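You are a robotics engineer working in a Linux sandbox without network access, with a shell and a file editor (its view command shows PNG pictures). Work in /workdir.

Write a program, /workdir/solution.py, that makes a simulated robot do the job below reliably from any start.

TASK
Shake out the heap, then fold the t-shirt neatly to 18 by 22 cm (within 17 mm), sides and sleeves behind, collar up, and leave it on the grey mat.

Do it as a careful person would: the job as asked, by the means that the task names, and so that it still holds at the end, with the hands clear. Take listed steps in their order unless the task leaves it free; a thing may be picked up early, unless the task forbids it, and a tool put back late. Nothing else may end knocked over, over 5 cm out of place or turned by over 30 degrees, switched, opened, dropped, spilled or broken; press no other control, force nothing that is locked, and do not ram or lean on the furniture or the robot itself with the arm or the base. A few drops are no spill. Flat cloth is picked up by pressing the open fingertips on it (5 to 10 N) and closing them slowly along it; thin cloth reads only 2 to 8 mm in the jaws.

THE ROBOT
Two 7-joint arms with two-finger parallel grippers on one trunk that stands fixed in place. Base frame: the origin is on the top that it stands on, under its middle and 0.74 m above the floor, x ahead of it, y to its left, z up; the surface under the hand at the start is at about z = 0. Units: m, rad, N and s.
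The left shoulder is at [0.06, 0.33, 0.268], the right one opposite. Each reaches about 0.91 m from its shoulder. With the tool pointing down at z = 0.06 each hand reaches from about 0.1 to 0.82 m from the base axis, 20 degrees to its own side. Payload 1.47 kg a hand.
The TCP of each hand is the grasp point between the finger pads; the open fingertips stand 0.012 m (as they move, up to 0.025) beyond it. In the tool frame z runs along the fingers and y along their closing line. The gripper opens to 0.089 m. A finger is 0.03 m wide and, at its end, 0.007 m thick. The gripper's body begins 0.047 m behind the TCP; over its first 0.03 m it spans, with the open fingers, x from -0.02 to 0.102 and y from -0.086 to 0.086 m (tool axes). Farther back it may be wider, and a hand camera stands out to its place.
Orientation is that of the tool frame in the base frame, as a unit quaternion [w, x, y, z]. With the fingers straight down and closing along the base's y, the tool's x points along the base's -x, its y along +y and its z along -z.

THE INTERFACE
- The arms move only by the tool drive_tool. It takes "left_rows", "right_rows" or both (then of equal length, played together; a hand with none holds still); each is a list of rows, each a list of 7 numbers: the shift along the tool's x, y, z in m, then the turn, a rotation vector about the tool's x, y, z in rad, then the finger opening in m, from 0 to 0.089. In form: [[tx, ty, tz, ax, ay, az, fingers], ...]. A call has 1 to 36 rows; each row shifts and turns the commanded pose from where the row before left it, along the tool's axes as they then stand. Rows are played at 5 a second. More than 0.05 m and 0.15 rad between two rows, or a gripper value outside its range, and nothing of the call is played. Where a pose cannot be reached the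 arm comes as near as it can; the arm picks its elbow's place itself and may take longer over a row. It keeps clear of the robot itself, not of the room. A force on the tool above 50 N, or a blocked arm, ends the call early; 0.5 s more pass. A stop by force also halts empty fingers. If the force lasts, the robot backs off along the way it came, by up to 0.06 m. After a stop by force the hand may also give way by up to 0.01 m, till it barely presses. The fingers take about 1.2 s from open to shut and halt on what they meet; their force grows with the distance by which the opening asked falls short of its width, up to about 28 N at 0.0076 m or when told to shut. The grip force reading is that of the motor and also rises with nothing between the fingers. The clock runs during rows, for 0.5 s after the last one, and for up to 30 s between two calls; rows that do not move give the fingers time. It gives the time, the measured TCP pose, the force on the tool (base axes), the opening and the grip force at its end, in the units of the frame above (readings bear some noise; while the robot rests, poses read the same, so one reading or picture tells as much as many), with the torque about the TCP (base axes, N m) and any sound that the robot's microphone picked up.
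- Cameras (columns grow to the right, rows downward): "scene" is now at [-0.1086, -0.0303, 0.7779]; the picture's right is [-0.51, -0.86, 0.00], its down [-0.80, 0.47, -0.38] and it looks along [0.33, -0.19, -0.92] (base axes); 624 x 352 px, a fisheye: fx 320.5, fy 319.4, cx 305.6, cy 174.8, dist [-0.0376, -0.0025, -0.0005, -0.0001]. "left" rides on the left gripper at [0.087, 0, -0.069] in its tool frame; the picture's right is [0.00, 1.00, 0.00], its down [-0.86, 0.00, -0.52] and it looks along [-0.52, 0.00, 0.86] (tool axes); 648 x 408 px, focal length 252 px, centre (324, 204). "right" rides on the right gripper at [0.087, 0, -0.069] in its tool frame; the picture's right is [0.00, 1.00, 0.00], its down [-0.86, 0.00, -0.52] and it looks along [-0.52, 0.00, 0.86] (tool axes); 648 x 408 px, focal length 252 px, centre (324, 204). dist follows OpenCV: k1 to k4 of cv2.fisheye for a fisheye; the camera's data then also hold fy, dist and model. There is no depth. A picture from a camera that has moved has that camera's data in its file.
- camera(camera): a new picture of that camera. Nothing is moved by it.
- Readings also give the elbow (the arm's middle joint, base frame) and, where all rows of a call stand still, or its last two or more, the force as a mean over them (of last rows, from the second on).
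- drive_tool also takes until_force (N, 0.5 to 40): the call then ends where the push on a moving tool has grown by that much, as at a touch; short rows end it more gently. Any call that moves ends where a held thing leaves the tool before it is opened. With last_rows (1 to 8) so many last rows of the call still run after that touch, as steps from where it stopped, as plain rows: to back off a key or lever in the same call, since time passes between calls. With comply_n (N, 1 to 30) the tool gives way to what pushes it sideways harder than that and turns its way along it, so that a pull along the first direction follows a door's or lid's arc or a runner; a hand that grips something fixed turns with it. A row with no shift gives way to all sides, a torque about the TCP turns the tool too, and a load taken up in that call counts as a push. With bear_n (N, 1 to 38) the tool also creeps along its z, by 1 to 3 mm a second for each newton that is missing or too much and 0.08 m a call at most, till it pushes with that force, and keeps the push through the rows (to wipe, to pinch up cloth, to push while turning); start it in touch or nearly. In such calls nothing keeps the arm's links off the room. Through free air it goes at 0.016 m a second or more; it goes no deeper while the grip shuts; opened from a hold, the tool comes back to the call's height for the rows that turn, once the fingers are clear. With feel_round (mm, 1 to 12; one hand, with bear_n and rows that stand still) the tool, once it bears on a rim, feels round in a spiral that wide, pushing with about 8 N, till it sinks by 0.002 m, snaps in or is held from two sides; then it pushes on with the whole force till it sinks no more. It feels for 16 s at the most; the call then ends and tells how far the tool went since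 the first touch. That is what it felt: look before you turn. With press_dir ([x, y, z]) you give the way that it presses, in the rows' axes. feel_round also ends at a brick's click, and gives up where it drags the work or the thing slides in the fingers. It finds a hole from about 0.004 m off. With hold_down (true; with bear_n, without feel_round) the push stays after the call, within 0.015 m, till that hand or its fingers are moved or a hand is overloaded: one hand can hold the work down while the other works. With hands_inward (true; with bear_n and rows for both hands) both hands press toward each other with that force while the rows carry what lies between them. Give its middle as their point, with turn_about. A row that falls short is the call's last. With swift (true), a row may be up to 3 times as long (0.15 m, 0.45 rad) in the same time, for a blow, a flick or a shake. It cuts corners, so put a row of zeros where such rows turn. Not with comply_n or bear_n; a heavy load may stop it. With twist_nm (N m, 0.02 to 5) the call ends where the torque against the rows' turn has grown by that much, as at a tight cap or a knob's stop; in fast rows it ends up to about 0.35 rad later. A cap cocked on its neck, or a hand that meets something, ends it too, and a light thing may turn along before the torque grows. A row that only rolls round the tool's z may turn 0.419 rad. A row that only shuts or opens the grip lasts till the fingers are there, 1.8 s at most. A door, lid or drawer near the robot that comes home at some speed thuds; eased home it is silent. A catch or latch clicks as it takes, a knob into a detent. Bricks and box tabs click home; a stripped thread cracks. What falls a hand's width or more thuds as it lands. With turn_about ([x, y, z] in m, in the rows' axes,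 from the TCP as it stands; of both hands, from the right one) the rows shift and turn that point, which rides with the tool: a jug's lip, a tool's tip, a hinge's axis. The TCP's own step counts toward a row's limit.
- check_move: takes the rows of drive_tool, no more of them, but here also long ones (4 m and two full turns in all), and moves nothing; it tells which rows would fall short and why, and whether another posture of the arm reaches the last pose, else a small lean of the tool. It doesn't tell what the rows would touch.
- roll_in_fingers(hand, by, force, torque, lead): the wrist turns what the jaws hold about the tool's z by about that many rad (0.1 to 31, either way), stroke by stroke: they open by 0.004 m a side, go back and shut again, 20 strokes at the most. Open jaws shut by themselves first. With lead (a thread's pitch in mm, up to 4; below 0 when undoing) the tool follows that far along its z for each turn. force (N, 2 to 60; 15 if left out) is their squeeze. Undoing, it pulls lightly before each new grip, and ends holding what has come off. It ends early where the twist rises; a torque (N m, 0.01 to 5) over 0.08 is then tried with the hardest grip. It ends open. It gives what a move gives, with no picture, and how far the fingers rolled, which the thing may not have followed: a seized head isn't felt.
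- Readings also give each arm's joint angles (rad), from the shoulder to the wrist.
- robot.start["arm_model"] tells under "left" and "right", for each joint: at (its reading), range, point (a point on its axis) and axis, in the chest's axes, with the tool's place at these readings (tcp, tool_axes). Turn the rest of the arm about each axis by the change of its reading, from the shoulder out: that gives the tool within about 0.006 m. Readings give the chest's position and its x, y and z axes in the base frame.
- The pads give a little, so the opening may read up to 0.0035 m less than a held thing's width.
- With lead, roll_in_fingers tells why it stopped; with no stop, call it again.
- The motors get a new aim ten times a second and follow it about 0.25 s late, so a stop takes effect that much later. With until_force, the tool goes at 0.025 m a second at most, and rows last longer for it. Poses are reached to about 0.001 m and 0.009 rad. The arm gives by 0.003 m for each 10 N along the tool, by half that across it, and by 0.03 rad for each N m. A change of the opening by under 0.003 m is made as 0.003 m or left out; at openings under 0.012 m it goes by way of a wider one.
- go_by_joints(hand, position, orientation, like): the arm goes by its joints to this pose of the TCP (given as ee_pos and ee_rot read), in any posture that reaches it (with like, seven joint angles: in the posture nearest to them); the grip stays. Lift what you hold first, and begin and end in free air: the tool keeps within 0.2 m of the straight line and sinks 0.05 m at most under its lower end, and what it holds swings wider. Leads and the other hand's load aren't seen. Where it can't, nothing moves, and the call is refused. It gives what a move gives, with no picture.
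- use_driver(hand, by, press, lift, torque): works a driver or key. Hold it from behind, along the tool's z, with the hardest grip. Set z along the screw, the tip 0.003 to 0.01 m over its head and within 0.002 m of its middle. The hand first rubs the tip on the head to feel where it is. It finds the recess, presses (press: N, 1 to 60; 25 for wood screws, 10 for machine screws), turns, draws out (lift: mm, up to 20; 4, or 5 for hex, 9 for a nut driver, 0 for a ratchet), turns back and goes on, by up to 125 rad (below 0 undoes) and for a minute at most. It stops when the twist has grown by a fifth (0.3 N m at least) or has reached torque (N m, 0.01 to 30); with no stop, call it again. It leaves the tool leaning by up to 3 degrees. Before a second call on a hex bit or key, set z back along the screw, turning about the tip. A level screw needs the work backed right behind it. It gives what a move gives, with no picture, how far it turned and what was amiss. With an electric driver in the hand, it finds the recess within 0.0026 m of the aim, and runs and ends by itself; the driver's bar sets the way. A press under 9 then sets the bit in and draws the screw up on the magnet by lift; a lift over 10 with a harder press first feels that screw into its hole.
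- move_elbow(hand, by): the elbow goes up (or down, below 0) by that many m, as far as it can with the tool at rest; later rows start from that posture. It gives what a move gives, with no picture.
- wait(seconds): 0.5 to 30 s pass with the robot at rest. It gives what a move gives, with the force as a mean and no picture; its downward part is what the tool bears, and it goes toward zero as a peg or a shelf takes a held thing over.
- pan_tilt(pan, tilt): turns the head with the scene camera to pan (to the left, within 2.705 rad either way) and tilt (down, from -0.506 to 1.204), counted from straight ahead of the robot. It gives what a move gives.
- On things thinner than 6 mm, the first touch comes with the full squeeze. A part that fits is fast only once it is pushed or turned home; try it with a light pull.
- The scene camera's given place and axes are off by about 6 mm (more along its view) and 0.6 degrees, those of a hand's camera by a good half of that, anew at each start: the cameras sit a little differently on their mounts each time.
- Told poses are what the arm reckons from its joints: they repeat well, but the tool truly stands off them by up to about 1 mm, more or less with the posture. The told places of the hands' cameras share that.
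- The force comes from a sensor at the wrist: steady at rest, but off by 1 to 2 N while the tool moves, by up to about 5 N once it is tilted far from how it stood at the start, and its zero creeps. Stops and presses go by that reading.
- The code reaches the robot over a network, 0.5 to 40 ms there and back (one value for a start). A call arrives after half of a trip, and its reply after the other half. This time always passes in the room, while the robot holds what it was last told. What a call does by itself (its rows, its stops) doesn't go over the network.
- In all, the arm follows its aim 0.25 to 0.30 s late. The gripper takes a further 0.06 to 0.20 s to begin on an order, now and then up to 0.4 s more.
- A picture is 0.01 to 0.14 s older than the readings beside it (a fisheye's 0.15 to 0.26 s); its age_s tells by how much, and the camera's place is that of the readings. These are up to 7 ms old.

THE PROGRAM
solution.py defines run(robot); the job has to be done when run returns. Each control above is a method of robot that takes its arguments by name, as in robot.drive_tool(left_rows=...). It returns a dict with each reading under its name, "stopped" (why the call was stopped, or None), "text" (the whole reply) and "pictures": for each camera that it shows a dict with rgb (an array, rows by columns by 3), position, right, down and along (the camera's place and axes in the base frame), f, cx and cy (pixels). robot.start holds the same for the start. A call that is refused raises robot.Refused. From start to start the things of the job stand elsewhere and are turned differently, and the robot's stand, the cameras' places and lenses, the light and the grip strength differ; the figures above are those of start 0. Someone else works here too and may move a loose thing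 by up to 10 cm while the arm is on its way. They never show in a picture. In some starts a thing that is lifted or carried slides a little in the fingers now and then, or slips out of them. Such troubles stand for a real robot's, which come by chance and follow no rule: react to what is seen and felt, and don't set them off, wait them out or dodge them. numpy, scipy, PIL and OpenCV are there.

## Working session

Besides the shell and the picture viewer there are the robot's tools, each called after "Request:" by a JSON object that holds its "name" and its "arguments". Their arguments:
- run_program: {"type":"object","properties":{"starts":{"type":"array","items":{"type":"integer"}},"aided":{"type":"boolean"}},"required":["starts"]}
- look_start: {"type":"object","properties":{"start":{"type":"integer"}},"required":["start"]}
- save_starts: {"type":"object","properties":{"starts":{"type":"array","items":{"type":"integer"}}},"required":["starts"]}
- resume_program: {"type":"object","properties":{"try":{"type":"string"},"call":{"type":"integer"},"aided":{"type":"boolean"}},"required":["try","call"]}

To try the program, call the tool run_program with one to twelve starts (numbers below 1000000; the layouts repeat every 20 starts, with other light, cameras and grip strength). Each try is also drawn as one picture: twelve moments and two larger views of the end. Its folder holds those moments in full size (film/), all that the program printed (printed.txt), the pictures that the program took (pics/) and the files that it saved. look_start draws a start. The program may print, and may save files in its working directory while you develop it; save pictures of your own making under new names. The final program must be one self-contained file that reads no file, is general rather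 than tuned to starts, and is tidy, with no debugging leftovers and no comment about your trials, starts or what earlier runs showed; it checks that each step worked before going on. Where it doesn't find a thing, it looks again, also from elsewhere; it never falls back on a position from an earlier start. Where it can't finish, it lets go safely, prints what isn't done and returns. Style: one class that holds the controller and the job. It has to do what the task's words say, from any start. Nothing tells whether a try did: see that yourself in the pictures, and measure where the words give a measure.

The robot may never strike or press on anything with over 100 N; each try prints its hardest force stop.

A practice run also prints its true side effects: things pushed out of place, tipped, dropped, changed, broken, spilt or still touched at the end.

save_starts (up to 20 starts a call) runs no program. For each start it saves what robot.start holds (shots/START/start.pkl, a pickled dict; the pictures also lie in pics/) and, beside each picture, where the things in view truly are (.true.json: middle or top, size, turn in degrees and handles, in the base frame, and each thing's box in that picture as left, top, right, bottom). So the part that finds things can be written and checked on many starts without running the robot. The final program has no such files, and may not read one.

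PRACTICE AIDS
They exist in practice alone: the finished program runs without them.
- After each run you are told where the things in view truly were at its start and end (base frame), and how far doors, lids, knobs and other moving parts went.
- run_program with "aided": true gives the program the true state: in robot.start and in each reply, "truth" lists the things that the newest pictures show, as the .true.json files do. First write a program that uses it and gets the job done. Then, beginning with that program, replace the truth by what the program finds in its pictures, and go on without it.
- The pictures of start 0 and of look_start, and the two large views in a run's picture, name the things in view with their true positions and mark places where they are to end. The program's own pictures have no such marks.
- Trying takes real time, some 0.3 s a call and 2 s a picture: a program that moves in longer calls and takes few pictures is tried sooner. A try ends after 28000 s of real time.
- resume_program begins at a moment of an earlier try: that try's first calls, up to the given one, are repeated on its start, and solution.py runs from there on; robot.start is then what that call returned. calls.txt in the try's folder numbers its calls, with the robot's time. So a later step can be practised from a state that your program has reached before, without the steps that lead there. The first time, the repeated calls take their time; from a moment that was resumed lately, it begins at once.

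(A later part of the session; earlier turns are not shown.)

```bash
cd /workdir && cat src/d_fold.py; cat dev/build.py; cat dev/e8.py; cat dev/hook.py
```

```text
    # ------------------------------------------------------------ folding

    def fold_margin(self, frames, fold):
        """The clearance for a fold of a shirt at these frames; for the last fold also its margin on the mat."""
        margin = self.grip_margin([place_poses(frames, path) for path in usual_paths(fold)])
        if fold == HALF:
            margin = np.minimum(margin, inside(self.mat, place(frames, PACKAGE)).min(-1) - 0.012)
        return margin

    def prospect(self, frames, folds):
        """How good these frames are for the folds still to be made: best for all of them, else for the next one."""
        margins = [self.fold_margin(frames, fold) for fold in FOLDS if fold not in folds]
        ground = self.ground(place(frames, outline(folds))).min(-1) + 0.02
        every = overall(*margins, ground)
        first = np.minimum(np.max(margins[:-1] or margins, 0), ground)
        return np.where(every > 0.003, every, np.minimum(first, 0.02) + 0.1 * every - 0.02)

    def carry(self, paths, onward, step=0.03):
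        """Pinches the cloth at the first poses of the paths, takes it through the others and lets it go."""
        plan, margin = self.best_grip(paths)
        self.note('carry', {hand: path[[0, -1]] for hand, path in plan.items()}, margin)
        if margin < -0.012:
            return False
        shifts = self.pinch({hand: path[0] for hand, path in plan.items()})
        self.snap('pinched', *plan)
        self.move({hand: path[1:] + np.r_[shifts[hand], 0, 0, 0, 0] for hand, path in plan.items()}, step)
        self.check_held(plan)
        self.snap('carried', *plan)
        self.release(plan, onward)
        return True

    def fold_side(self, side):
        """Folds one side with its sleeve onto the back."""
        shirt, frame = self.shirt, self.frame
        line = side_edge(shirt, frame, -side) + side * (WIDTH + V['wider']) if self.folds else side * (WIDTH + V['wider']) / 2
        cells = local(frame, shirt.cells)
        sleeve = cells[cells[:, 1] > 0.2]
        cuff = sleeve[side * sleeve[:, 0] > (side * sleeve[:, 0]).max() - 0.018].mean(0)
        hem = edge_from(shirt, frame, (0, hem_edge(shirt, frame) + V['hem_along']), [side, 0]) - [side * V['inset'], 0]
        self.note('side', side, line, cuff, hem)
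        paths = side_paths(side, line, [cuff, hem], 9)
        return self.carry([place_poses(frame, path) for path in paths], turned(frame, [[-side, 0]])[0])

    def fold_in_half(self):
        """Folds the shoulders over onto the hem."""
        shirt, frame = self.shirt, self.frame
        middle = (side_edge(shirt, frame, LEFT) + side_edge(shirt, frame, RIGHT)) / 2
        points = [(across, top_edge(shirt, frame, across) - V['top_in']) for across in middle + V['top_x'] * np.array([1, -1])]
        self.note('half', np.array(points), hem_edge(shirt, frame))
        paths = half_paths(points, hem_edge(shirt, frame), 13)
        if not self.carry([place_poses(frame, path) for path in paths], -unit(frame[2]), V['top_step']):
            return False
        if V['sweep']:
            self.smooth(frame, middle, hem_edge(shirt, frame))
        return True

    def smooth(self, frame, across, along):
        """Brushes over the collar at that place with shut fingers, to lay it flat."""
        way = [(0.07, HOVER), (0.07, TOUCH + V['sweep'] + 0.005), (0.02, TOUCH + V['sweep']), (-0.02, TOUCH + V['sweep'] - 0.004), (-0.02, HOVER)]
        plan, margin = self.best_grip([place_poses(frame, [[across, along + step, height, 0, 0, 0] for step, height in way])])
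        self.note('smooth', plan, margin)
        if margin > -0.005:
            self.opening.update({hand: 0.005 for hand in plan})
            self.travel({hand: path[0] for hand, path in plan.items()})
            self.snap('unswept', *plan)
            self.move({hand: path[1:] for hand, path in plan.items()}, 0.02)

    def drag(self):
        """Pulls the partly folded shirt by one of its edges to where the next folds can be made."""
        shirt, frame = self.shirt, self.frame
        corners = [side * (0.068 if side in self.folds else 0.135) for side in (RIGHT, LEFT)]
        edges = [([(across, 0.1) for across in corners], [0, -1]), ([(across, 0.33) for across in corners], [0, 1])]
        edges += [([(0, 0.05), (0, 0.36)], [side, 0]) for side in self.folds]
        options = []
        for starts, outward in edges:
            points = [edge_from(shirt, frame, start, outward) - V['drag_in'] * np.array(outward) for start in starts]
            direction = heading(turned(frame, [outward])[0])
            length, veer, turn = self.random.uniform([0.02, -1, -1], [0.2, 1, 1], (900 if outward[0] else 300, 3)).T
            veer, turn = (0.6 * veer, turn) if outward[0] else (0.3 * veer, 0.4 * turn)
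            part = np.array([0, 0.1, 0.55, 1])[:, None, None]
            middles = np.r_[place(frame, [[0, 0.21]])[0], frame[2]] + part * length[:, None] * np.c_[unit(direction + veer), 3.5 * turn]
            frames = framed(np.swapaxes(middles, 0, 1), (0, -0.21), 0)
            poses = place_poses(frames, [[*point, TOUCH, heading(np.array(outward)), 0, 0] for point in points])
            poses[:, 1:, :, 2] += V['drag_up']
            worth = self.prospect(frames[:, -1], self.folds) - 0.03 * length - 0.001 * (abs(veer) + abs(turn))
            worth += insisting(self.grip_margin([poses[:, :, 0], poses[:, :, 1]]) + 0.005)
            best = np.argmax(worth)
            options.append((worth[best], frames[best, -1], [poses[best, :, 0], poses[best, :, 1]], direction))
        self.note('drags', [(round(option[0], 3), option[1]) for option in options])
        worth, goal, paths, direction = max(options, key=lambda option: option[0])
        if worth < -0.03 or not self.carry(paths, (0, 0), 0.015):
            return False
        self.frame = goal
        return True

    def fold_on(self):
        """Makes the next fold, or room for it, and tells whether it could."""
        sides = [side for side in (RIGHT, LEFT) if side not in self.folds]
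        margins = {fold: self.fold_margin(self.frame, fold) for fold in sides or [HALF]}
        fold = max(margins, key=margins.get)
        self.note('margins', {fold: round(float(self.fold_margin(self.frame, fold)), 3) for fold in FOLDS})
        if margins[fold] > -0.01 and (self.fold_side(fold) if sides else self.fold_in_half()):
            self.folds.append(fold)
        elif not (self.folds and self.drag()):
            return False
        self.expected = place(self.frame, [[0, LENGTH / 2 if HALF in self.folds else 0.21]])[0]
        return True

    def faults(self, shirt):
        """What keeps the folded shirt from being as asked."""
        box = cv2.minAreaRect(np.float32(shirt.edge))
        width, length = sorted(box[1])
        self.note('final', width, length, shirt.area / (width * length), len(shirt.print), inside(self.mat, shirt.edge).min())
        self.snap('final')
        checks = {f"it measures {100 * width:.1f} by {100 * length:.1f} cm":
                  max(abs(width - WIDTH), abs(length - LENGTH)) < TOLERANCE - 0.004,
                  "its layers lie askew": shirt.area > 0.88 * width * length,
                  "its front isn't up": len(shirt.print) > 200,
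                  "it isn't wholly on the mat": inside(self.mat, shirt.edge).min() > 0}
        return [fault for fault, passed in checks.items() if not passed]

    # ------------------------------------------------------------ the job

    def set_room(self, mat, table, room):
        """Takes note of the surroundings, and of how far each elbow may swing back for each bearing of its hand."""
        self.mat, self.table, self.room = mat, table, room
        back, out = np.arange(0.01, 0.145, 0.01)[:, None, None], unit(BEARINGS)
        for hand in HANDS:
            self.elbow_room[hand] = 0.01 * (elbow_margin(room, SHOULDER[hand] - back * out, out) > 0.015).sum(0)

    def get_ready(self):
        """Brings the arms to rest and maps the table."""
        for hand in sorted(HANDS, key=lambda hand: -norm(self.position(hand)[:2] - REST["left"][:2] * [1, 0])):
            self.straighten(hand)
        views = self.survey()
        self.set_room(*map_table(views))
        for view in views:
            view.seen &= inside(self.table, GRID) > 0
        heap = max(filter(None, map(find_shirt, views)), key=lambda shirt: shirt.area, default=None)
        self.expected = heap and heap.middle
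        view = self.look_down(MIDDLE, height=0.0)
        self.note_clutter(view, find_shirt(view))
        self.note('map', self.mat, self.table, self.room, self.expected)

    def in_a_row(self, name):
        """How often the shirt has just been hung in this way."""
        return len(list(itertools.takewhile(name.__eq__, reversed(self.hangs))))

    def spread_out(self, shirt):
        """Starts to fold a shirt that lies open and face down, and else shakes it out once more."""
        face_up, by_yoke = len(shirt.print) > 60, True
        frame, error = fit_pattern(shirt, pattern())
        self.note('whole', frame, error, face_up)
        if error < V['rough'] and shirt.area > 0.12:
            collars, sleeves = np.transpose([spread(shirt, frame, side) for side in (RIGHT, LEFT)])
            self.note('spread', collars, sleeves, top_edge(shirt, frame, 0) - hem_edge(shirt, frame))
            self.frame = frame
            if error < V['flat'] and collars.min() > V['collar'] and sleeves.min() > V['sleeve'] and not face_up and self.fold_on():
                return
        else:
            frame, error = fit_pattern(shirt, YOKE)
            self.note('yoke', frame, error)
            if error > (0.005 if face_up else V['yoke'] + 0.0005 * self.in_a_row("ends")) or shirt.area < 0.075:
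                frame, error = fit_pattern(shirt, HEM)
                self.note('hem', frame, error)
                by_yoke = False
                if error > V['hem'] or shirt.area < 0.09:
                    frame = None
        left = None if frame is None else lambda point: int((local(frame, point)[0] > 0) == face_up)
        lay = None
        if by_yoke and not face_up and self.in_a_row("shoulders") < V['relays']:
            lay = self.by_shoulders(shirt, frame)
        if self.in_a_row("ends") < 4:
            lay = lay or self.by_ends(shirt, frame, left)
        lay = lay or self.by_tip(shirt, left)
        if not lay:
            raise Setback("the hands can't get at the shirt")
        self.shake_out(lay)

    def next_step(self):
        """Does what the shirt's present state calls for, and tells whether the job is done."""
        shirt = self.look()
        if HALF in self.folds:
            faults = self.faults(shirt)
            if not faults and V['once']:
                return True
            print("Folding anew:", "; ".join(faults))
        elif self.folds:
            self.frame, error = fit_pattern(shirt, pattern(self.folds), self.frame[2] + np.arange(-0.5, 0.6, 0.1))
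            self.note('refit', self.frame, error, [side_edge(shirt, self.frame, side) for side in self.folds])
            if error < V['folded'] and self.fold_on():
                return False
        if self.folds:
            self.folds, self.hangs = [], []
        self.spread_out(shirt)
        return False

    def run(self):
        self.get_ready()
        for _ in range(V['rounds']):
            try:
                if self.next_step():
                    break
            except Setback as setback:
                print("Starting over:", setback)
                self.note('setback', setback)
                self.let_go()
        self.travel({})


def run(robot):
    ShirtFolder(robot).run()
import glob,pickle,numpy as np,sys
DEF=dict(short=.025,side_drop=.02,side_lean=0.,rise=.85,span=.035,parts=(1,1,.75,.5,.25,0,0),let=.018,stroke=.025,s_in=.003,lost=.01,
 inset=.008,hem_along=.03,top_in=.012,top_short=-.012,top_rise=.5,top_step=.048,top_drop=.006,sweep=.018,top_lean=0.,wider=0.,drag_in=.005,drag_up=.004,
 rough=.008,flat=.0065,collar=.008,sleeve=.205,yoke=.0028,hem=.0035,top_x=.078,sh_up=True,sh_side=True,en_side=True,settle=1.,sh_width=.28,relays=3,folded=.006,once=True,rounds=40,limit=400,snaps=True)
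def source(): return ''.join(open(f).read() for f in sorted(glob.glob('src/[a-d]_*.py')))
def build(variants={},**d):
    VV={}
    for s,v in variants.items():
        st=pickle.load(open(f'shots/{s}/start.pkl','rb'))
        VV[tuple(np.round(st['pictures']['scene']['position'],4).tolist())]=v
    assert len(VV)==len(variants)
    open('solution.py','w').write(source()+f'\nV={dict(DEF,**d)!r}\nVARIANTS={VV!r}\n'+open('dev/hook.py').read())
if __name__=='__main__': build()
import sys;sys.path.insert(0,'dev')
from build import build
v=eval('dict(%s)'%' '.join(sys.argv[1:]))
build({},**dict(dict(limit=9999,folds=[1,-1],head=0.),**v))
open('solution.py','a').write('''
import re
def _exp(self):
    self.note('variant',%r)
    self.get_ready()
    self.folds=list(V['folds']);self.frame=np.array([.17,0,V['head']]);self.hangs=['shoulders']
    try:
        for _ in range(V.get('steps',5)):
            if HALF in self.folds:
                print(self.faults(self.look()),_log[-2][:80],self.truth['top_z'])
                self.opening={h:WIDE for h in HANDS};self.travel({'left':np.r_[self.shirt.middle+[0,.14],.13,-1.57,0,-.5]});self.snap('close','left')
                break
            self.next_step()
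    except Setback as e:
        print(e);self.note('setback',e)
    print([re.findall(r"'[lr]', ([.\\d]+)",l) for l in _log if ' held ' in l])
ShirtFolder.run=_exp
'''%v)


# ---- dev hook
import time as _time
np.set_printoptions(precision=3, suppress=True, linewidth=250)
_log = []; _trace = []
def _note(self, *a):
    line = 't%.1f r%.0f p%d ' % (self.reading['time'], _time.time() - _t0, self.pics) + ' '.join(
        ('%.4f' % x if isinstance(x, float) else str(x).replace('\n', '')) for x in a)
    if a[0] == 'look' and self.truth:
        line += ' TRUTH ' + str(self.truth)
    _log.append(line)
    open('log.txt', 'w').write('\n'.join(_log) + '\n')
def _snap(self, name, *hands):
    if V['snaps']:
        for camera in hands or ['scene']:
            self.call('camera', camera=camera)
        self.note('snap', name)
_call = ShirtFolder.call
def _call2(self, control, **k):
    if self.reading['time'] > V['limit']:
        self.note('LIMIT'); raise SystemExit
    try:
        r = _call(self, control, **k)
    finally:
        R = self.reading
        if control != 'camera':
            _trace.append('t%.1f %s n%d ' % (R['time'], control, len(k.get('left_rows') or k.get('right_rows') or [])) + ' | '.join(
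                '%s %s el %s q %s f %s' % (h[0], np.array(R[h + '_ee_pos']), np.array(R[h + '_elbow']), np.round(R[h + '_joint angles'], 2), np.array(R[h + '_ft_force']))
                for h in HANDS if h + '_rows' in k or k.get('hand') == h) + ' :: ' + ' '.join(x for x in R.get('text', '').split('\n') if not x.startswith(('left_', 'right_', 'time', 'chest', 'head')))[:400])
            open('trace.txt', 'w').write('\n'.join(_trace) + '\n')
    self.pics += len(r.get('pictures') or {})
    for t in r.get('truth') or []:
        if 'shirt' in t['name']:
            self.truth = {k: v for k, v in t.items() if k not in ('name', 'box')}
    return r
ShirtFolder.note, ShirtFolder.snap, ShirtFolder.call, ShirtFolder.pics, ShirtFolder.truth = _note, _snap, _call2, 0, None
_t0 = _time.time()
def run(robot):
    key = tuple(np.round(robot.start['pictures']['scene']['position'], 4).tolist()) if robot.start.get('pictures') else None
    V.update(VARIANTS.get(key, {}))
    job = ShirtFolder(robot)
    job.note('V', VARIANTS.get(key))
    try:
        job.run()
    except SystemExit:
        pass
    except Exception:
        import traceback
        job.note('EXC', traceback.format_exc()); print('EXC')
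    job.note('end')
    print(_log[-2][:80] if len(_log) > 1 else '', _log[-1])
```

```bash
cd /workdir && sed -n 272,340p src/c_job.py; cat dev/seq.py dev/sn.py dev/lk.py dev/sl.py; cat runs/022_start19/log.txt
```

```text
        frames = frames[rough >= min(-0.03, np.sort(rough)[-600])][:2000]
        for keep, spread in ((40, 0.025), (20, 0.015), (10, 0.008), (5, 0.004)):
            best = frames[np.argsort(-score(frames))[:keep]]
            frames = np.vstack([best, np.repeat(best, 15, 0) + self.random.normal(0, spread, (15 * keep, 3)) * [1, 1, 4]])
        scores = score(frames)
        return frames[scores.argmax()], scores.max()

    # ------------------------------------------------------------ looking

    def survey(self):
        """Looks round with the head, and returns its views."""
        views = []
        for pan in (1.1, -1.1, 0.0):
            self.call("pan_tilt", pan=pan, tilt=1.0)
            views.append(self.view("scene", 0.0))
        return views

    def look_down(self, point, opening=WIDE, height=0.005):
        """A view from high above a point of the table, with the fingers at its near border."""
        options = []
        for hand, back in itertools.product(HANDS, (0, 0.06, 0.12, -0.06)):
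            radius, out = norm(point - SHOULDER[hand]), unit(heading(point - SHOULDER[hand]))
            lean = np.clip((radius - 0.25) / 0.63, 0, 0.45)
            spot = SHOULDER[hand] + (np.clip(radius + 0.12 - 0.63 * lean, 0.37, 0.62) - back) * out
            pose = np.r_[spot, 0.48, heading(out), lean * out]
            margin = min(self.clearance({hand: pose}), 0.02)
            options.append((margin - 0.02 * abs(radius - 0.45) - 0.1 * abs(back), hand, pose))
        _, hand, pose = max(options, key=lambda option: option[0])
        self.opening = {hand: opening for hand in HANDS}
        self.travel({hand: pose})
        if abs(self.reading[hand + "_opening"] - opening) > 0.005:
            self.move({hand: [pose] * 6})
        return self.view(hand, height)

    def note_clutter(self, view, shirt):
        colours = against_mat(view)
        if colours:
            seen = view.seen & (inside(self.table, GRID) > 0)
            other = opened((colours[0] < -0.35) & seen & ~(shirt.mask if shirt else False), 4)
            self.clutter[seen] = (other & (norm(GRID) > 0.1))[seen]
            self.from_clutter = distance_from(self.clutter)

    def places_to_look(self):
        """Where the shirt is expected, then where the head sees it, then all over the table."""
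        if self.expected is not None:
            yield self.expected
        self.travel({})
        for view in self.survey():
            view.seen &= inside(self.table, GRID) > -0.1
            shirt = find_shirt(view)
            if shirt:
                yield shirt.middle
        for across in (-0.55, 0.55, 0.0):
            yield np.array([0.35, across])

    def look(self):
        """Finds the shirt and sees all of it from above."""
        for point in self.places_to_look():
            view = None
            for opening in (WIDE, WIDE, 0.012):
                view = merged(self.look_down(point, opening, 0.005 + 0.004 * len(self.folds)), view)
                view.seen &= inside(self.table, GRID) > -0.2
                shirt = find_shirt(view)
                self.note_clutter(view, shirt)
                if shirt is None or shirt.whole and norm(shirt.middle - point) < 0.12:
                    break
                point = shirt.middle
            if shirt:
                self.shirt, self.expected = shirt, shirt.middle
import sys,re,glob,numpy as np
for d in sorted(glob.glob(f'runs/{sys.argv[1]}_start*'),key=lambda d:int(d.split('start')[1])):
    out=[];up=''
    for l in open(d+'/log.txt'):
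        p=l.split()
        if len(p)<4:continue
        k=p[3];t=float(p[0][1:]) if p[0][0]=='t' and p[0][1].isdigit() else 0
        if k=='whole':err=float(p[-2]);out.append('[%d%s%s'%(t,'U' if p[-1]=='True' else '',' w%.0f'%(err*1e4) if err<.009 else ''))
        elif k=='yoke':out[-1]+=' y%.0f'%(float(p[-1])*1e4)
        elif k=='spread':v=[float(x) for x in re.findall(r'-?\d+\.\d*',l.split('spread')[1])];out[-1]+=' c%.0f,%.0f s%.0f,%.0f'%tuple(1000*np.array(v[:4]))
        elif k in('tip','ends','shoulders'):out[-1]+=']' if out[-1][0]=='[' else '';out.append(k[:2]+'%d'%np.degrees((float(re.findall(r'-?\d+\.\d*',l.split('}')[1])[2])+np.pi*(1+(k=='shoulders')))%(2*np.pi)-np.pi))
        elif k=='side':out.append('SIDE'+p[4])
        elif k=='half':out.append('HALF')
        elif k=='drags':out.append('DRAG')
        elif k=='refit':out.append('r%.0f'%(1e4*float(re.search(r'\] ([\d.]+)',l)[1])))
        elif k=='final':out.append('FINAL(%d: %s)'%(t,' '.join(p[4:])))
        elif k=='setback':out.append('!(%s)'%' '.join(p[4:])[:45])
        elif k=='EXC':out.append('EXC')
    print(d.split('start')[1],':',' '.join(out))
# snaps:  sn.py cols width run:name[:tmin-tmax] ...
import sys,glob,re,cv2,numpy as np
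cols,w=int(sys.argv[1]),int(sys.argv[2]);ims=[]
for a in sys.argv[3:]:
    a=a.split(':');r='runs/'+a[0].replace('_','_start');lo,hi=map(float,a[2].split('-')) if len(a)>2 else (0,1e9)
    F=sorted(f for f in glob.glob(r+'/pics/*.png') if '/000_' not in f);last=0
    for l in open(r+'/log.txt'):
        m=re.match(r't(\S+) r\d+ p(\d+) (\S+) ?(\S*)',l)
        if not m:continue
        n=int(m[2])
        if (m[3]=='snap' and m[4] in a[1].split(',') or m[3] in a[1].split(',')) and lo<=float(m[1])<=hi:
            for f in F[last if m[3]=='snap' else n-1:n]:
                im=cv2.imread(f)
                if 'scene' in f: im=im[:220,140:490]
                im=cv2.resize(im,(w,int(w*.63)),interpolation=cv2.INTER_AREA if w<im.shape[1] else cv2.INTER_CUBIC)
                cv2.putText(im,'%s t%d %s %s'%(a[0],float(m[1]),m[4],f[-9:-4]),(3,14),0,.5,(0,255,0),1);ims.append(im)
        last=n
while len(ims)%cols:ims.append(ims[0]*0)
cv2.imwrite('pics/s.png',np.vstack([np.hstack(ims[j:j+cols]) for j in range(0,len(ims),cols)]));print(len(ims))
# one row per run: every look, seen from above, centred on the shirt
exec(open('dev/off.py').read())
import re
def crop(p,c,half=.33,res=.003,z=.005):
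    n=int(2*half/res);g=np.stack(np.mgrid[0:n,0:n],-1)*-res+c+half
    return cv2.remap(p['rgb'],project(p,np.dstack([g,g[...,0]*0+z])),None,1)[...,::-1].copy()
if __name__=='__main__':
  res=float(sys.argv[1]);rows=[]
  for r in sys.argv[2:]:
    L=open(r+'/log.txt').read().split('\n');ims=[]
    for i,l in enumerate(L):
        m=re.match(r't(\S+) r\d+ p(\d+) look \[(.*?)\] (\S+) (\d+)',l)
        if not m:continue
        F=sorted(f for f in glob.glob(r+'/pics/*.png') if '/000_' not in f);p=load(F[int(m[2])-1])
        c=np.array(m[3].split(),float);im=crop(p,c,.31,res)
        act=''
        for l2 in L[i+1:]:
            w=l2.split()
            if len(w)<4:continue
            if w[3]=='look':break
            if w[3]=='yoke':act+='y%.1f '%(float(w[-1])*1e3)
            if w[3] in('tip','ends','shoulders','setback','side','half'):act+=w[3][:4]+' '
            if w[3] in('tip','ends','carry'):
                for q in re.findall(r"'(?:left|right)': array\(\[\[?(.*?)\]",l2):
                    q=np.array(q.split(','),float);cv2.circle(im,tuple(np.int32((c+.31-q[:2])/res)[::-1].tolist()),4,(0,0,255),1)
        cv2.putText(im,'%s t%d'%(r.split('start')[1],float(m[1])),(3,14),0,.5,(0,255,0),1);cv2.putText(im,act,(3,im.shape[0]-5),0,.45,(255,255,255),1);ims.append(im)
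    rows.append(ims)
  n=max(map(len,rows));cv2.imwrite('pics/s.png',np.vstack([np.hstack(r+[r[0]*0]*(n-len(r))) for r in rows]))
# sl.py run... : every open shirt, in its own frame (upper half)
import sys;B=sys.argv[1:];sys.argv=sys.argv[:1]
exec(open('dev/fl.py').read().split("if __name__=='__main__':\n    cols")[0])
ims=[];res=float(B[1])
for r in sorted(sum([glob.glob('runs/'+b.replace('_','_start')) for b in B[2:]],[])):
    L=open(r+'/log.txt').read().split('\n')
    for t,f,c,l in looks(r):
        i=L.index(l.rstrip('\n'))
        if len(L)<i+3 or ' spread ' not in L[i+2]:continue
        fr=np.array(re.search(r'\[(.*?)\]',L[i+1])[1].split(),float)
        g=np.stack(np.meshgrid(np.arange(-.27,.27,res),np.arange(.46,.17,-res)),-1);w=place(fr,g.reshape(-1,2)).reshape(g.shape)
        p=load(f);im=cv2.remap(p['rgb'],project(p,np.dstack([w,w[...,0]*0+.005])),None,cv2.INTER_CUBIC)[...,::-1].copy()
        cv2.polylines(im,[np.int32((outline()-[-.27,.46])*[1,-1]/res)],True,(255,0,0),1)
        nx=[x.split()[3] for x in L[i+1:i+12] if len(x.split())>3 and x.split()[3] in('tip','ends','shoulders','side','sleeve')][:1]
        cv2.putText(im,'%s t%d %s'%(r[5:].replace('start',''),t,nx),(3,14),0,.5,(0,255,0),1);ims.append(im)
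cols=int(B[0])
while len(ims)%cols:ims.append(ims[0]*0)
cv2.imwrite('pics/s.png',np.vstack([np.hstack(ims[j:j+cols]) for j in range(0,len(ims),cols)]))
t362.1 r3 p0 V None
t362.1 r3 p0 variant {'sweep': 0}
t372.3 r24 p3 travel 0.1299 0.0180
t376.3 r30 p4 map namespace(frame=array([0.18, 0.  , 0.  ]), low=array([-0.464, -0.272]), high=array([0.402, 0.274])) namespace(frame=array([0.18, 0.  , 0.  ]), low=array([-0.7 , -0.29]), high=array([0.64 , 0.558])) namespace(frame=array([0.18, 0.  , 0.  ]), low=array([-0.7 , -0.79]), high=array([1.14 , 0.558])) [0.391 0.007]
t376.3 r30 p4 travel 0.1252 0.0180
t377.6 r33 p5 look [ 0.389 -0.008] 0.0747 0 True TRUTH {'centre': [0.393, -0.015, 0.007], 'corners': [[0.166, -0.104, 0.007], [0.577, -0.096, 0.007], [0.585, 0.078, 0.009], [0.172, 0.072, 0.012]], 'top_z': 0.023, 'own_corners': [[0.164, -0.047, 0.018], [0.18, 0.009, 0.017], [0.502, -0.068, 0.018], [0.493, 0.032, 0.02]], 'lies_open': 0.51, 'neck': [0.588, 0.002, 0.004]}
t377.6 r33 p5 refit [ 0.174 -0.012  0.015] 0.0028 [np.float64(0.09), np.float64(-0.0875)]
t377.6 r33 p5 margins {1: 0.011, -1: 0.027, 0: 0.021}
t377.6 r33 p5 half [[ 0.079  0.4  ] [-0.077  0.413]] 0.0020
t377.6 r33 p5 carry {'right': array([[ 0.575, -0.085,  0.028, -1.556,  0.   ,  0.   ],       [ 0.207, -0.09 ,  0.034, -1.556,  0.   ,  0.   ]]), 'left': array([[0.586, 0.071, 0.028, 1.586, 0.   , 0.   ],       [0.192, 0.065, 0.034, 1.586, 0.   , 0.   ]])} 0.0388
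t377.6 r33 p5 travel 0.0465 0.0180
t382.9 r40 p6 hover right [-0.006 -0.012] 0.0065 0.0774
t382.9 r41 p7 hover left [-0.008 -0.008] 0.0119 0.1002
t388.8 r107 p7 held [('r', 0.0024, array([ 0.571, -0.096,  0.028]), [-0.5, 0.2, 5.7]), ('l', 0.0024, array([0.58 , 0.062, 0.029]), [-0.2, 0.0, 5.6])]
t388.8 r109 p9 snap pinched
t392.6 r144 p9 held [('r', 0.002, array([ 0.201, -0.103,  0.033]), [0.6, -0.7, 7.9]), ('l', 0.0024, array([0.182, 0.058, 0.033]), [0.2, 0.1, 6.1])]
t392.6 r146 p11 snap carried
t398.4 r174 p11 travel 0.0544 0.0180
t407.9 r187 p12 look [ 0.274 -0.011] 0.0347 949 True TRUTH {'centre': [0.272, -0.016, 0.013], 'corners': [[0.177, -0.106, 0.002], [0.365, -0.101, 0.023], [0.364, 0.073, 0.013], [0.167, 0.064, 0.016]], 'top_z': 0.037, 'own_corners': [[0.171, -0.046, 0.016], [0.181, 0.005, 0.013], [0.245, -0.076, 0.014], [0.25, 0.031, 0.009]], 'lies_open': 0.25, 'neck': [0.184, -0.01, 0.013]}
t407.9 r187 p12 final 0.1761 0.2072 0.9497 949 0.0760
t407.9 r189 p13 snap final
t407.9 r189 p13 travel 0.0512 0.0180
t411.7 r194 p14 snap close
t411.7 r194 p14 end
```

View /workdir/runs/022_start19/film.png

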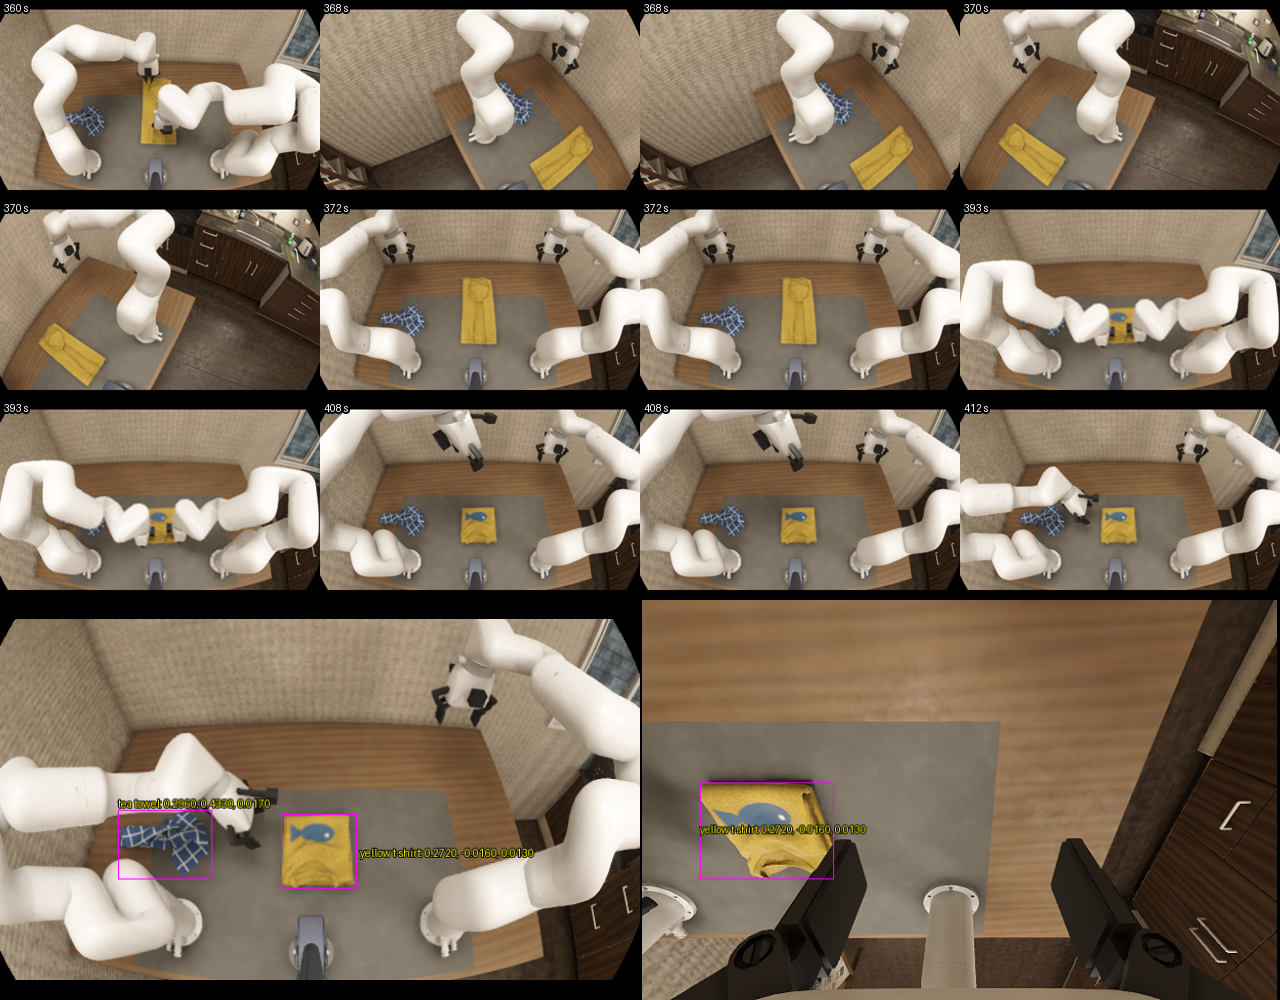

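```bash
cd /workdir && python3 dev/e8.py "top_short=-.038,top_drop=.008,sweep=0"
```

```text
(no output)
```

Request:
{"name": "resume_program", "arguments": {"try": "016_start19", "call": 191, "aided": true}}

```text
start 19: the program ran to its end; ended at 410 s after 36 calls; force stops 0; side effects: none; picture: runs/024_start19/film.png
truly, at the start (base frame, m): grey mat top [0.195, 0.02, 0.0], turned -90.0 degrees; yellow t-shirt middle [0.349, -0.516, 0.032], its own corners (two of the hem, then the upper outer ends) [[0.365, -0.438, 0.001], [0.353, -0.51, 0.001], [0.239, -0.535, 0.001], [0.437, -0.484, 0.001]], the middle of its top edge [0.303, -0.59, 0.005], 21% lying open
truly, at the end (base frame, m): grey mat top [0.195, 0.02, 0.0], turned -90.0 degrees; yellow t-shirt middle [0.255, -0.018, 0.013], its own corners (two of the hem, then the upper outer ends) [[0.167, -0.048, 0.014], [0.177, 0.005, 0.011], [0.222, -0.074, 0.014], [0.224, 0.027, 0.009]], the middle of its top edge [0.151, -0.012, 0.002], 26% lying open; tea towel middle [0.296, 0.433, 0.017], its own corners [[0.334, 0.561, 0.001], [0.306, 0.468, 0.001], [0.186, 0.341, 0.001], [0.399, 0.377, 0.001]], 30% lying open
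[] t406.5 r148 p12 final 0.1785 0.2266 0.9143 931 0.0859 0.035
[['0.0024', '0.0024'], ['0.002', '0.0024']]
t410.2 r154 p14 snap close t410.2 r154 p14 end
```

```bash
cd /workdir && python3 dev/e8.py "top_short=-.032,top_drop=.015,top_rise=.6,sweep=.014"
```

```text
(no output)
```

Request:
{"name": "resume_program", "arguments": {"try": "016_start19", "call": 191, "aided": true}}

```text
start 19: the program ran to its end; ended at 414 s after 39 calls; force stops 0; side effects: none; picture: runs/025_start19/film.png
truly, at the start (base frame, m): grey mat top [0.195, 0.02, 0.0], turned -90.0 degrees; yellow t-shirt middle [0.349, -0.516, 0.032], its own corners (two of the hem, then the upper outer ends) [[0.365, -0.438, 0.001], [0.353, -0.51, 0.001], [0.239, -0.535, 0.001], [0.437, -0.484, 0.001]], the middle of its top edge [0.303, -0.59, 0.005], 21% lying open
truly, at the end (base frame, m): grey mat top [0.195, 0.02, 0.0], turned -90.0 degrees; yellow t-shirt middle [0.239, -0.018, 0.012], its own corners (two of the hem, then the upper outer ends) [[0.157, -0.047, 0.011], [0.171, 0.01, 0.009], [0.201, -0.078, 0.013], [0.208, 0.03, 0.009]], the middle of its top edge [0.119, -0.008, 0.002], 28% lying open; tea towel middle [0.296, 0.433, 0.017], its own corners [[0.334, 0.561, 0.001], [0.306, 0.468, 0.001], [0.186, 0.341, 0.001], [0.399, 0.377, 0.001]], 30% lying open
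['it measures 18.3 by 23.4 cm'] t410.1 r174 p13 final 0.1827 0.2337 0.9310 955 0.1020 0.036
[['0.002', '0.0024'], ['0.002', '0.0024']]
t413.7 r181 p15 snap close t413.7 r181 p15 end
```

```bash
cd /workdir && grep -h "look\|held\|smooth" runs/024_start19/log.txt runs/025_start19/log.txt | cut -c1-420; python3 dev/sn.py 3 560 024_19:look:390-500 024_19:close,carried 025_19:carried,unswept,close 025_19:look:390-500
```

```text
t378.4 r27 p5 look [ 0.39  -0.009] 0.0746 0 True TRUTH {'centre': [0.393, -0.015, 0.007], 'corners': [[0.166, -0.104, 0.007], [0.577, -0.096, 0.007], [0.585, 0.078, 0.009], [0.172, 0.072, 0.012]], 'top_z': 0.023, 'own_corners': [[0.164, -0.047, 0.018], [0.18, 0.009, 0.017], [0.502, -0.068, 0.018], [0.493, 0.032, 0.02]], 'lies_open': 0.51, 'neck': [0.588, 0.002, 0.004]}
t389.1 r70 p7 held [('r', 0.0024, array([ 0.571, -0.093,  0.028]), [-1.0, 0.1, 6.1]), ('l', 0.0024, array([0.58 , 0.063, 0.029]), [0.0, 0.1, 5.1])]
t392.9 r106 p9 held [('r', 0.002, array([ 0.174, -0.102,  0.035]), [1.0, -0.2, 5.7]), ('l', 0.0024, array([0.156, 0.058, 0.033]), [0.7, -0.3, 4.0])]
t406.5 r148 p12 look [ 0.255 -0.012] 0.0370 931 True TRUTH {'centre': [0.255, -0.018, 0.013], 'corners': [[0.149, -0.1, 0.012], [0.35, -0.104, 0.023], [0.353, 0.069, 0.013], [0.143, 0.067, 0.012]], 'top_z': 0.035, 'own_corners': [[0.167, -0.048, 0.014], [0.177, 0.005, 0.011], [0.222, -0.074, 0.014], [0.224, 0.027, 0.009]], 'lies_open': 0.26, 'neck': [0.151, -0.012, 0.002]}
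t377.0 r32 p5 look [ 0.39  -0.009] 0.0748 0 True TRUTH {'centre': [0.393, -0.015, 0.007], 'corners': [[0.166, -0.104, 0.007], [0.577, -0.096, 0.007], [0.585, 0.078, 0.009], [0.172, 0.072, 0.012]], 'top_z': 0.023, 'own_corners': [[0.164, -0.047, 0.018], [0.18, 0.009, 0.017], [0.502, -0.068, 0.018], [0.493, 0.032, 0.02]], 'lies_open': 0.51, 'neck': [0.588, 0.002, 0.004]}
t387.0 r78 p7 held [('r', 0.002, array([ 0.57 , -0.094,  0.028]), [-0.2, 0.0, 5.4]), ('l', 0.0024, array([0.58 , 0.064, 0.029]), [-0.3, -0.1, 5.6])]
t390.8 r112 p9 held [('r', 0.002, array([ 0.181, -0.103,  0.043]), [0.0, 0.1, 1.6]), ('l', 0.0024, array([0.162, 0.058, 0.04 ]), [-0.2, -0.4, 1.2])]
t395.1 r140 p11 smooth {'left': array([[ 0.247, -0.012,  0.12 , -1.554,  0.   ,  0.   ],       [ 0.247, -0.012,  0.047, -1.554,  0.   ,  0.   ],       [ 0.197, -0.012,  0.042, -1.554,  0.   ,  0.   ],       [ 0.157, -0.013,  0.038, -1.554,  0.   ,  0.   ],       [ 0.157, -0.013,  0.12 , -1.554,  0.   ,  0.   ]])} 0.0055
t410.1 r174 p13 look [ 0.237 -0.01 ] 0.0398 955 True TRUTH {'centre': [0.239, -0.018, 0.012], 'corners': [[0.13, -0.102, 0.004], [0.336, -0.105, 0.021], [0.345, 0.068, 0.01], [0.121, 0.072, 0.001]], 'top_z': 0.036, 'own_corners': [[0.157, -0.047, 0.011], [0.171, 0.01, 0.009], [0.201, -0.078, 0.013], [0.208, 0.03, 0.009]], 'lies_open': 0.28, 'neck': [0.119, -0.008, 0.002]}
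9
```

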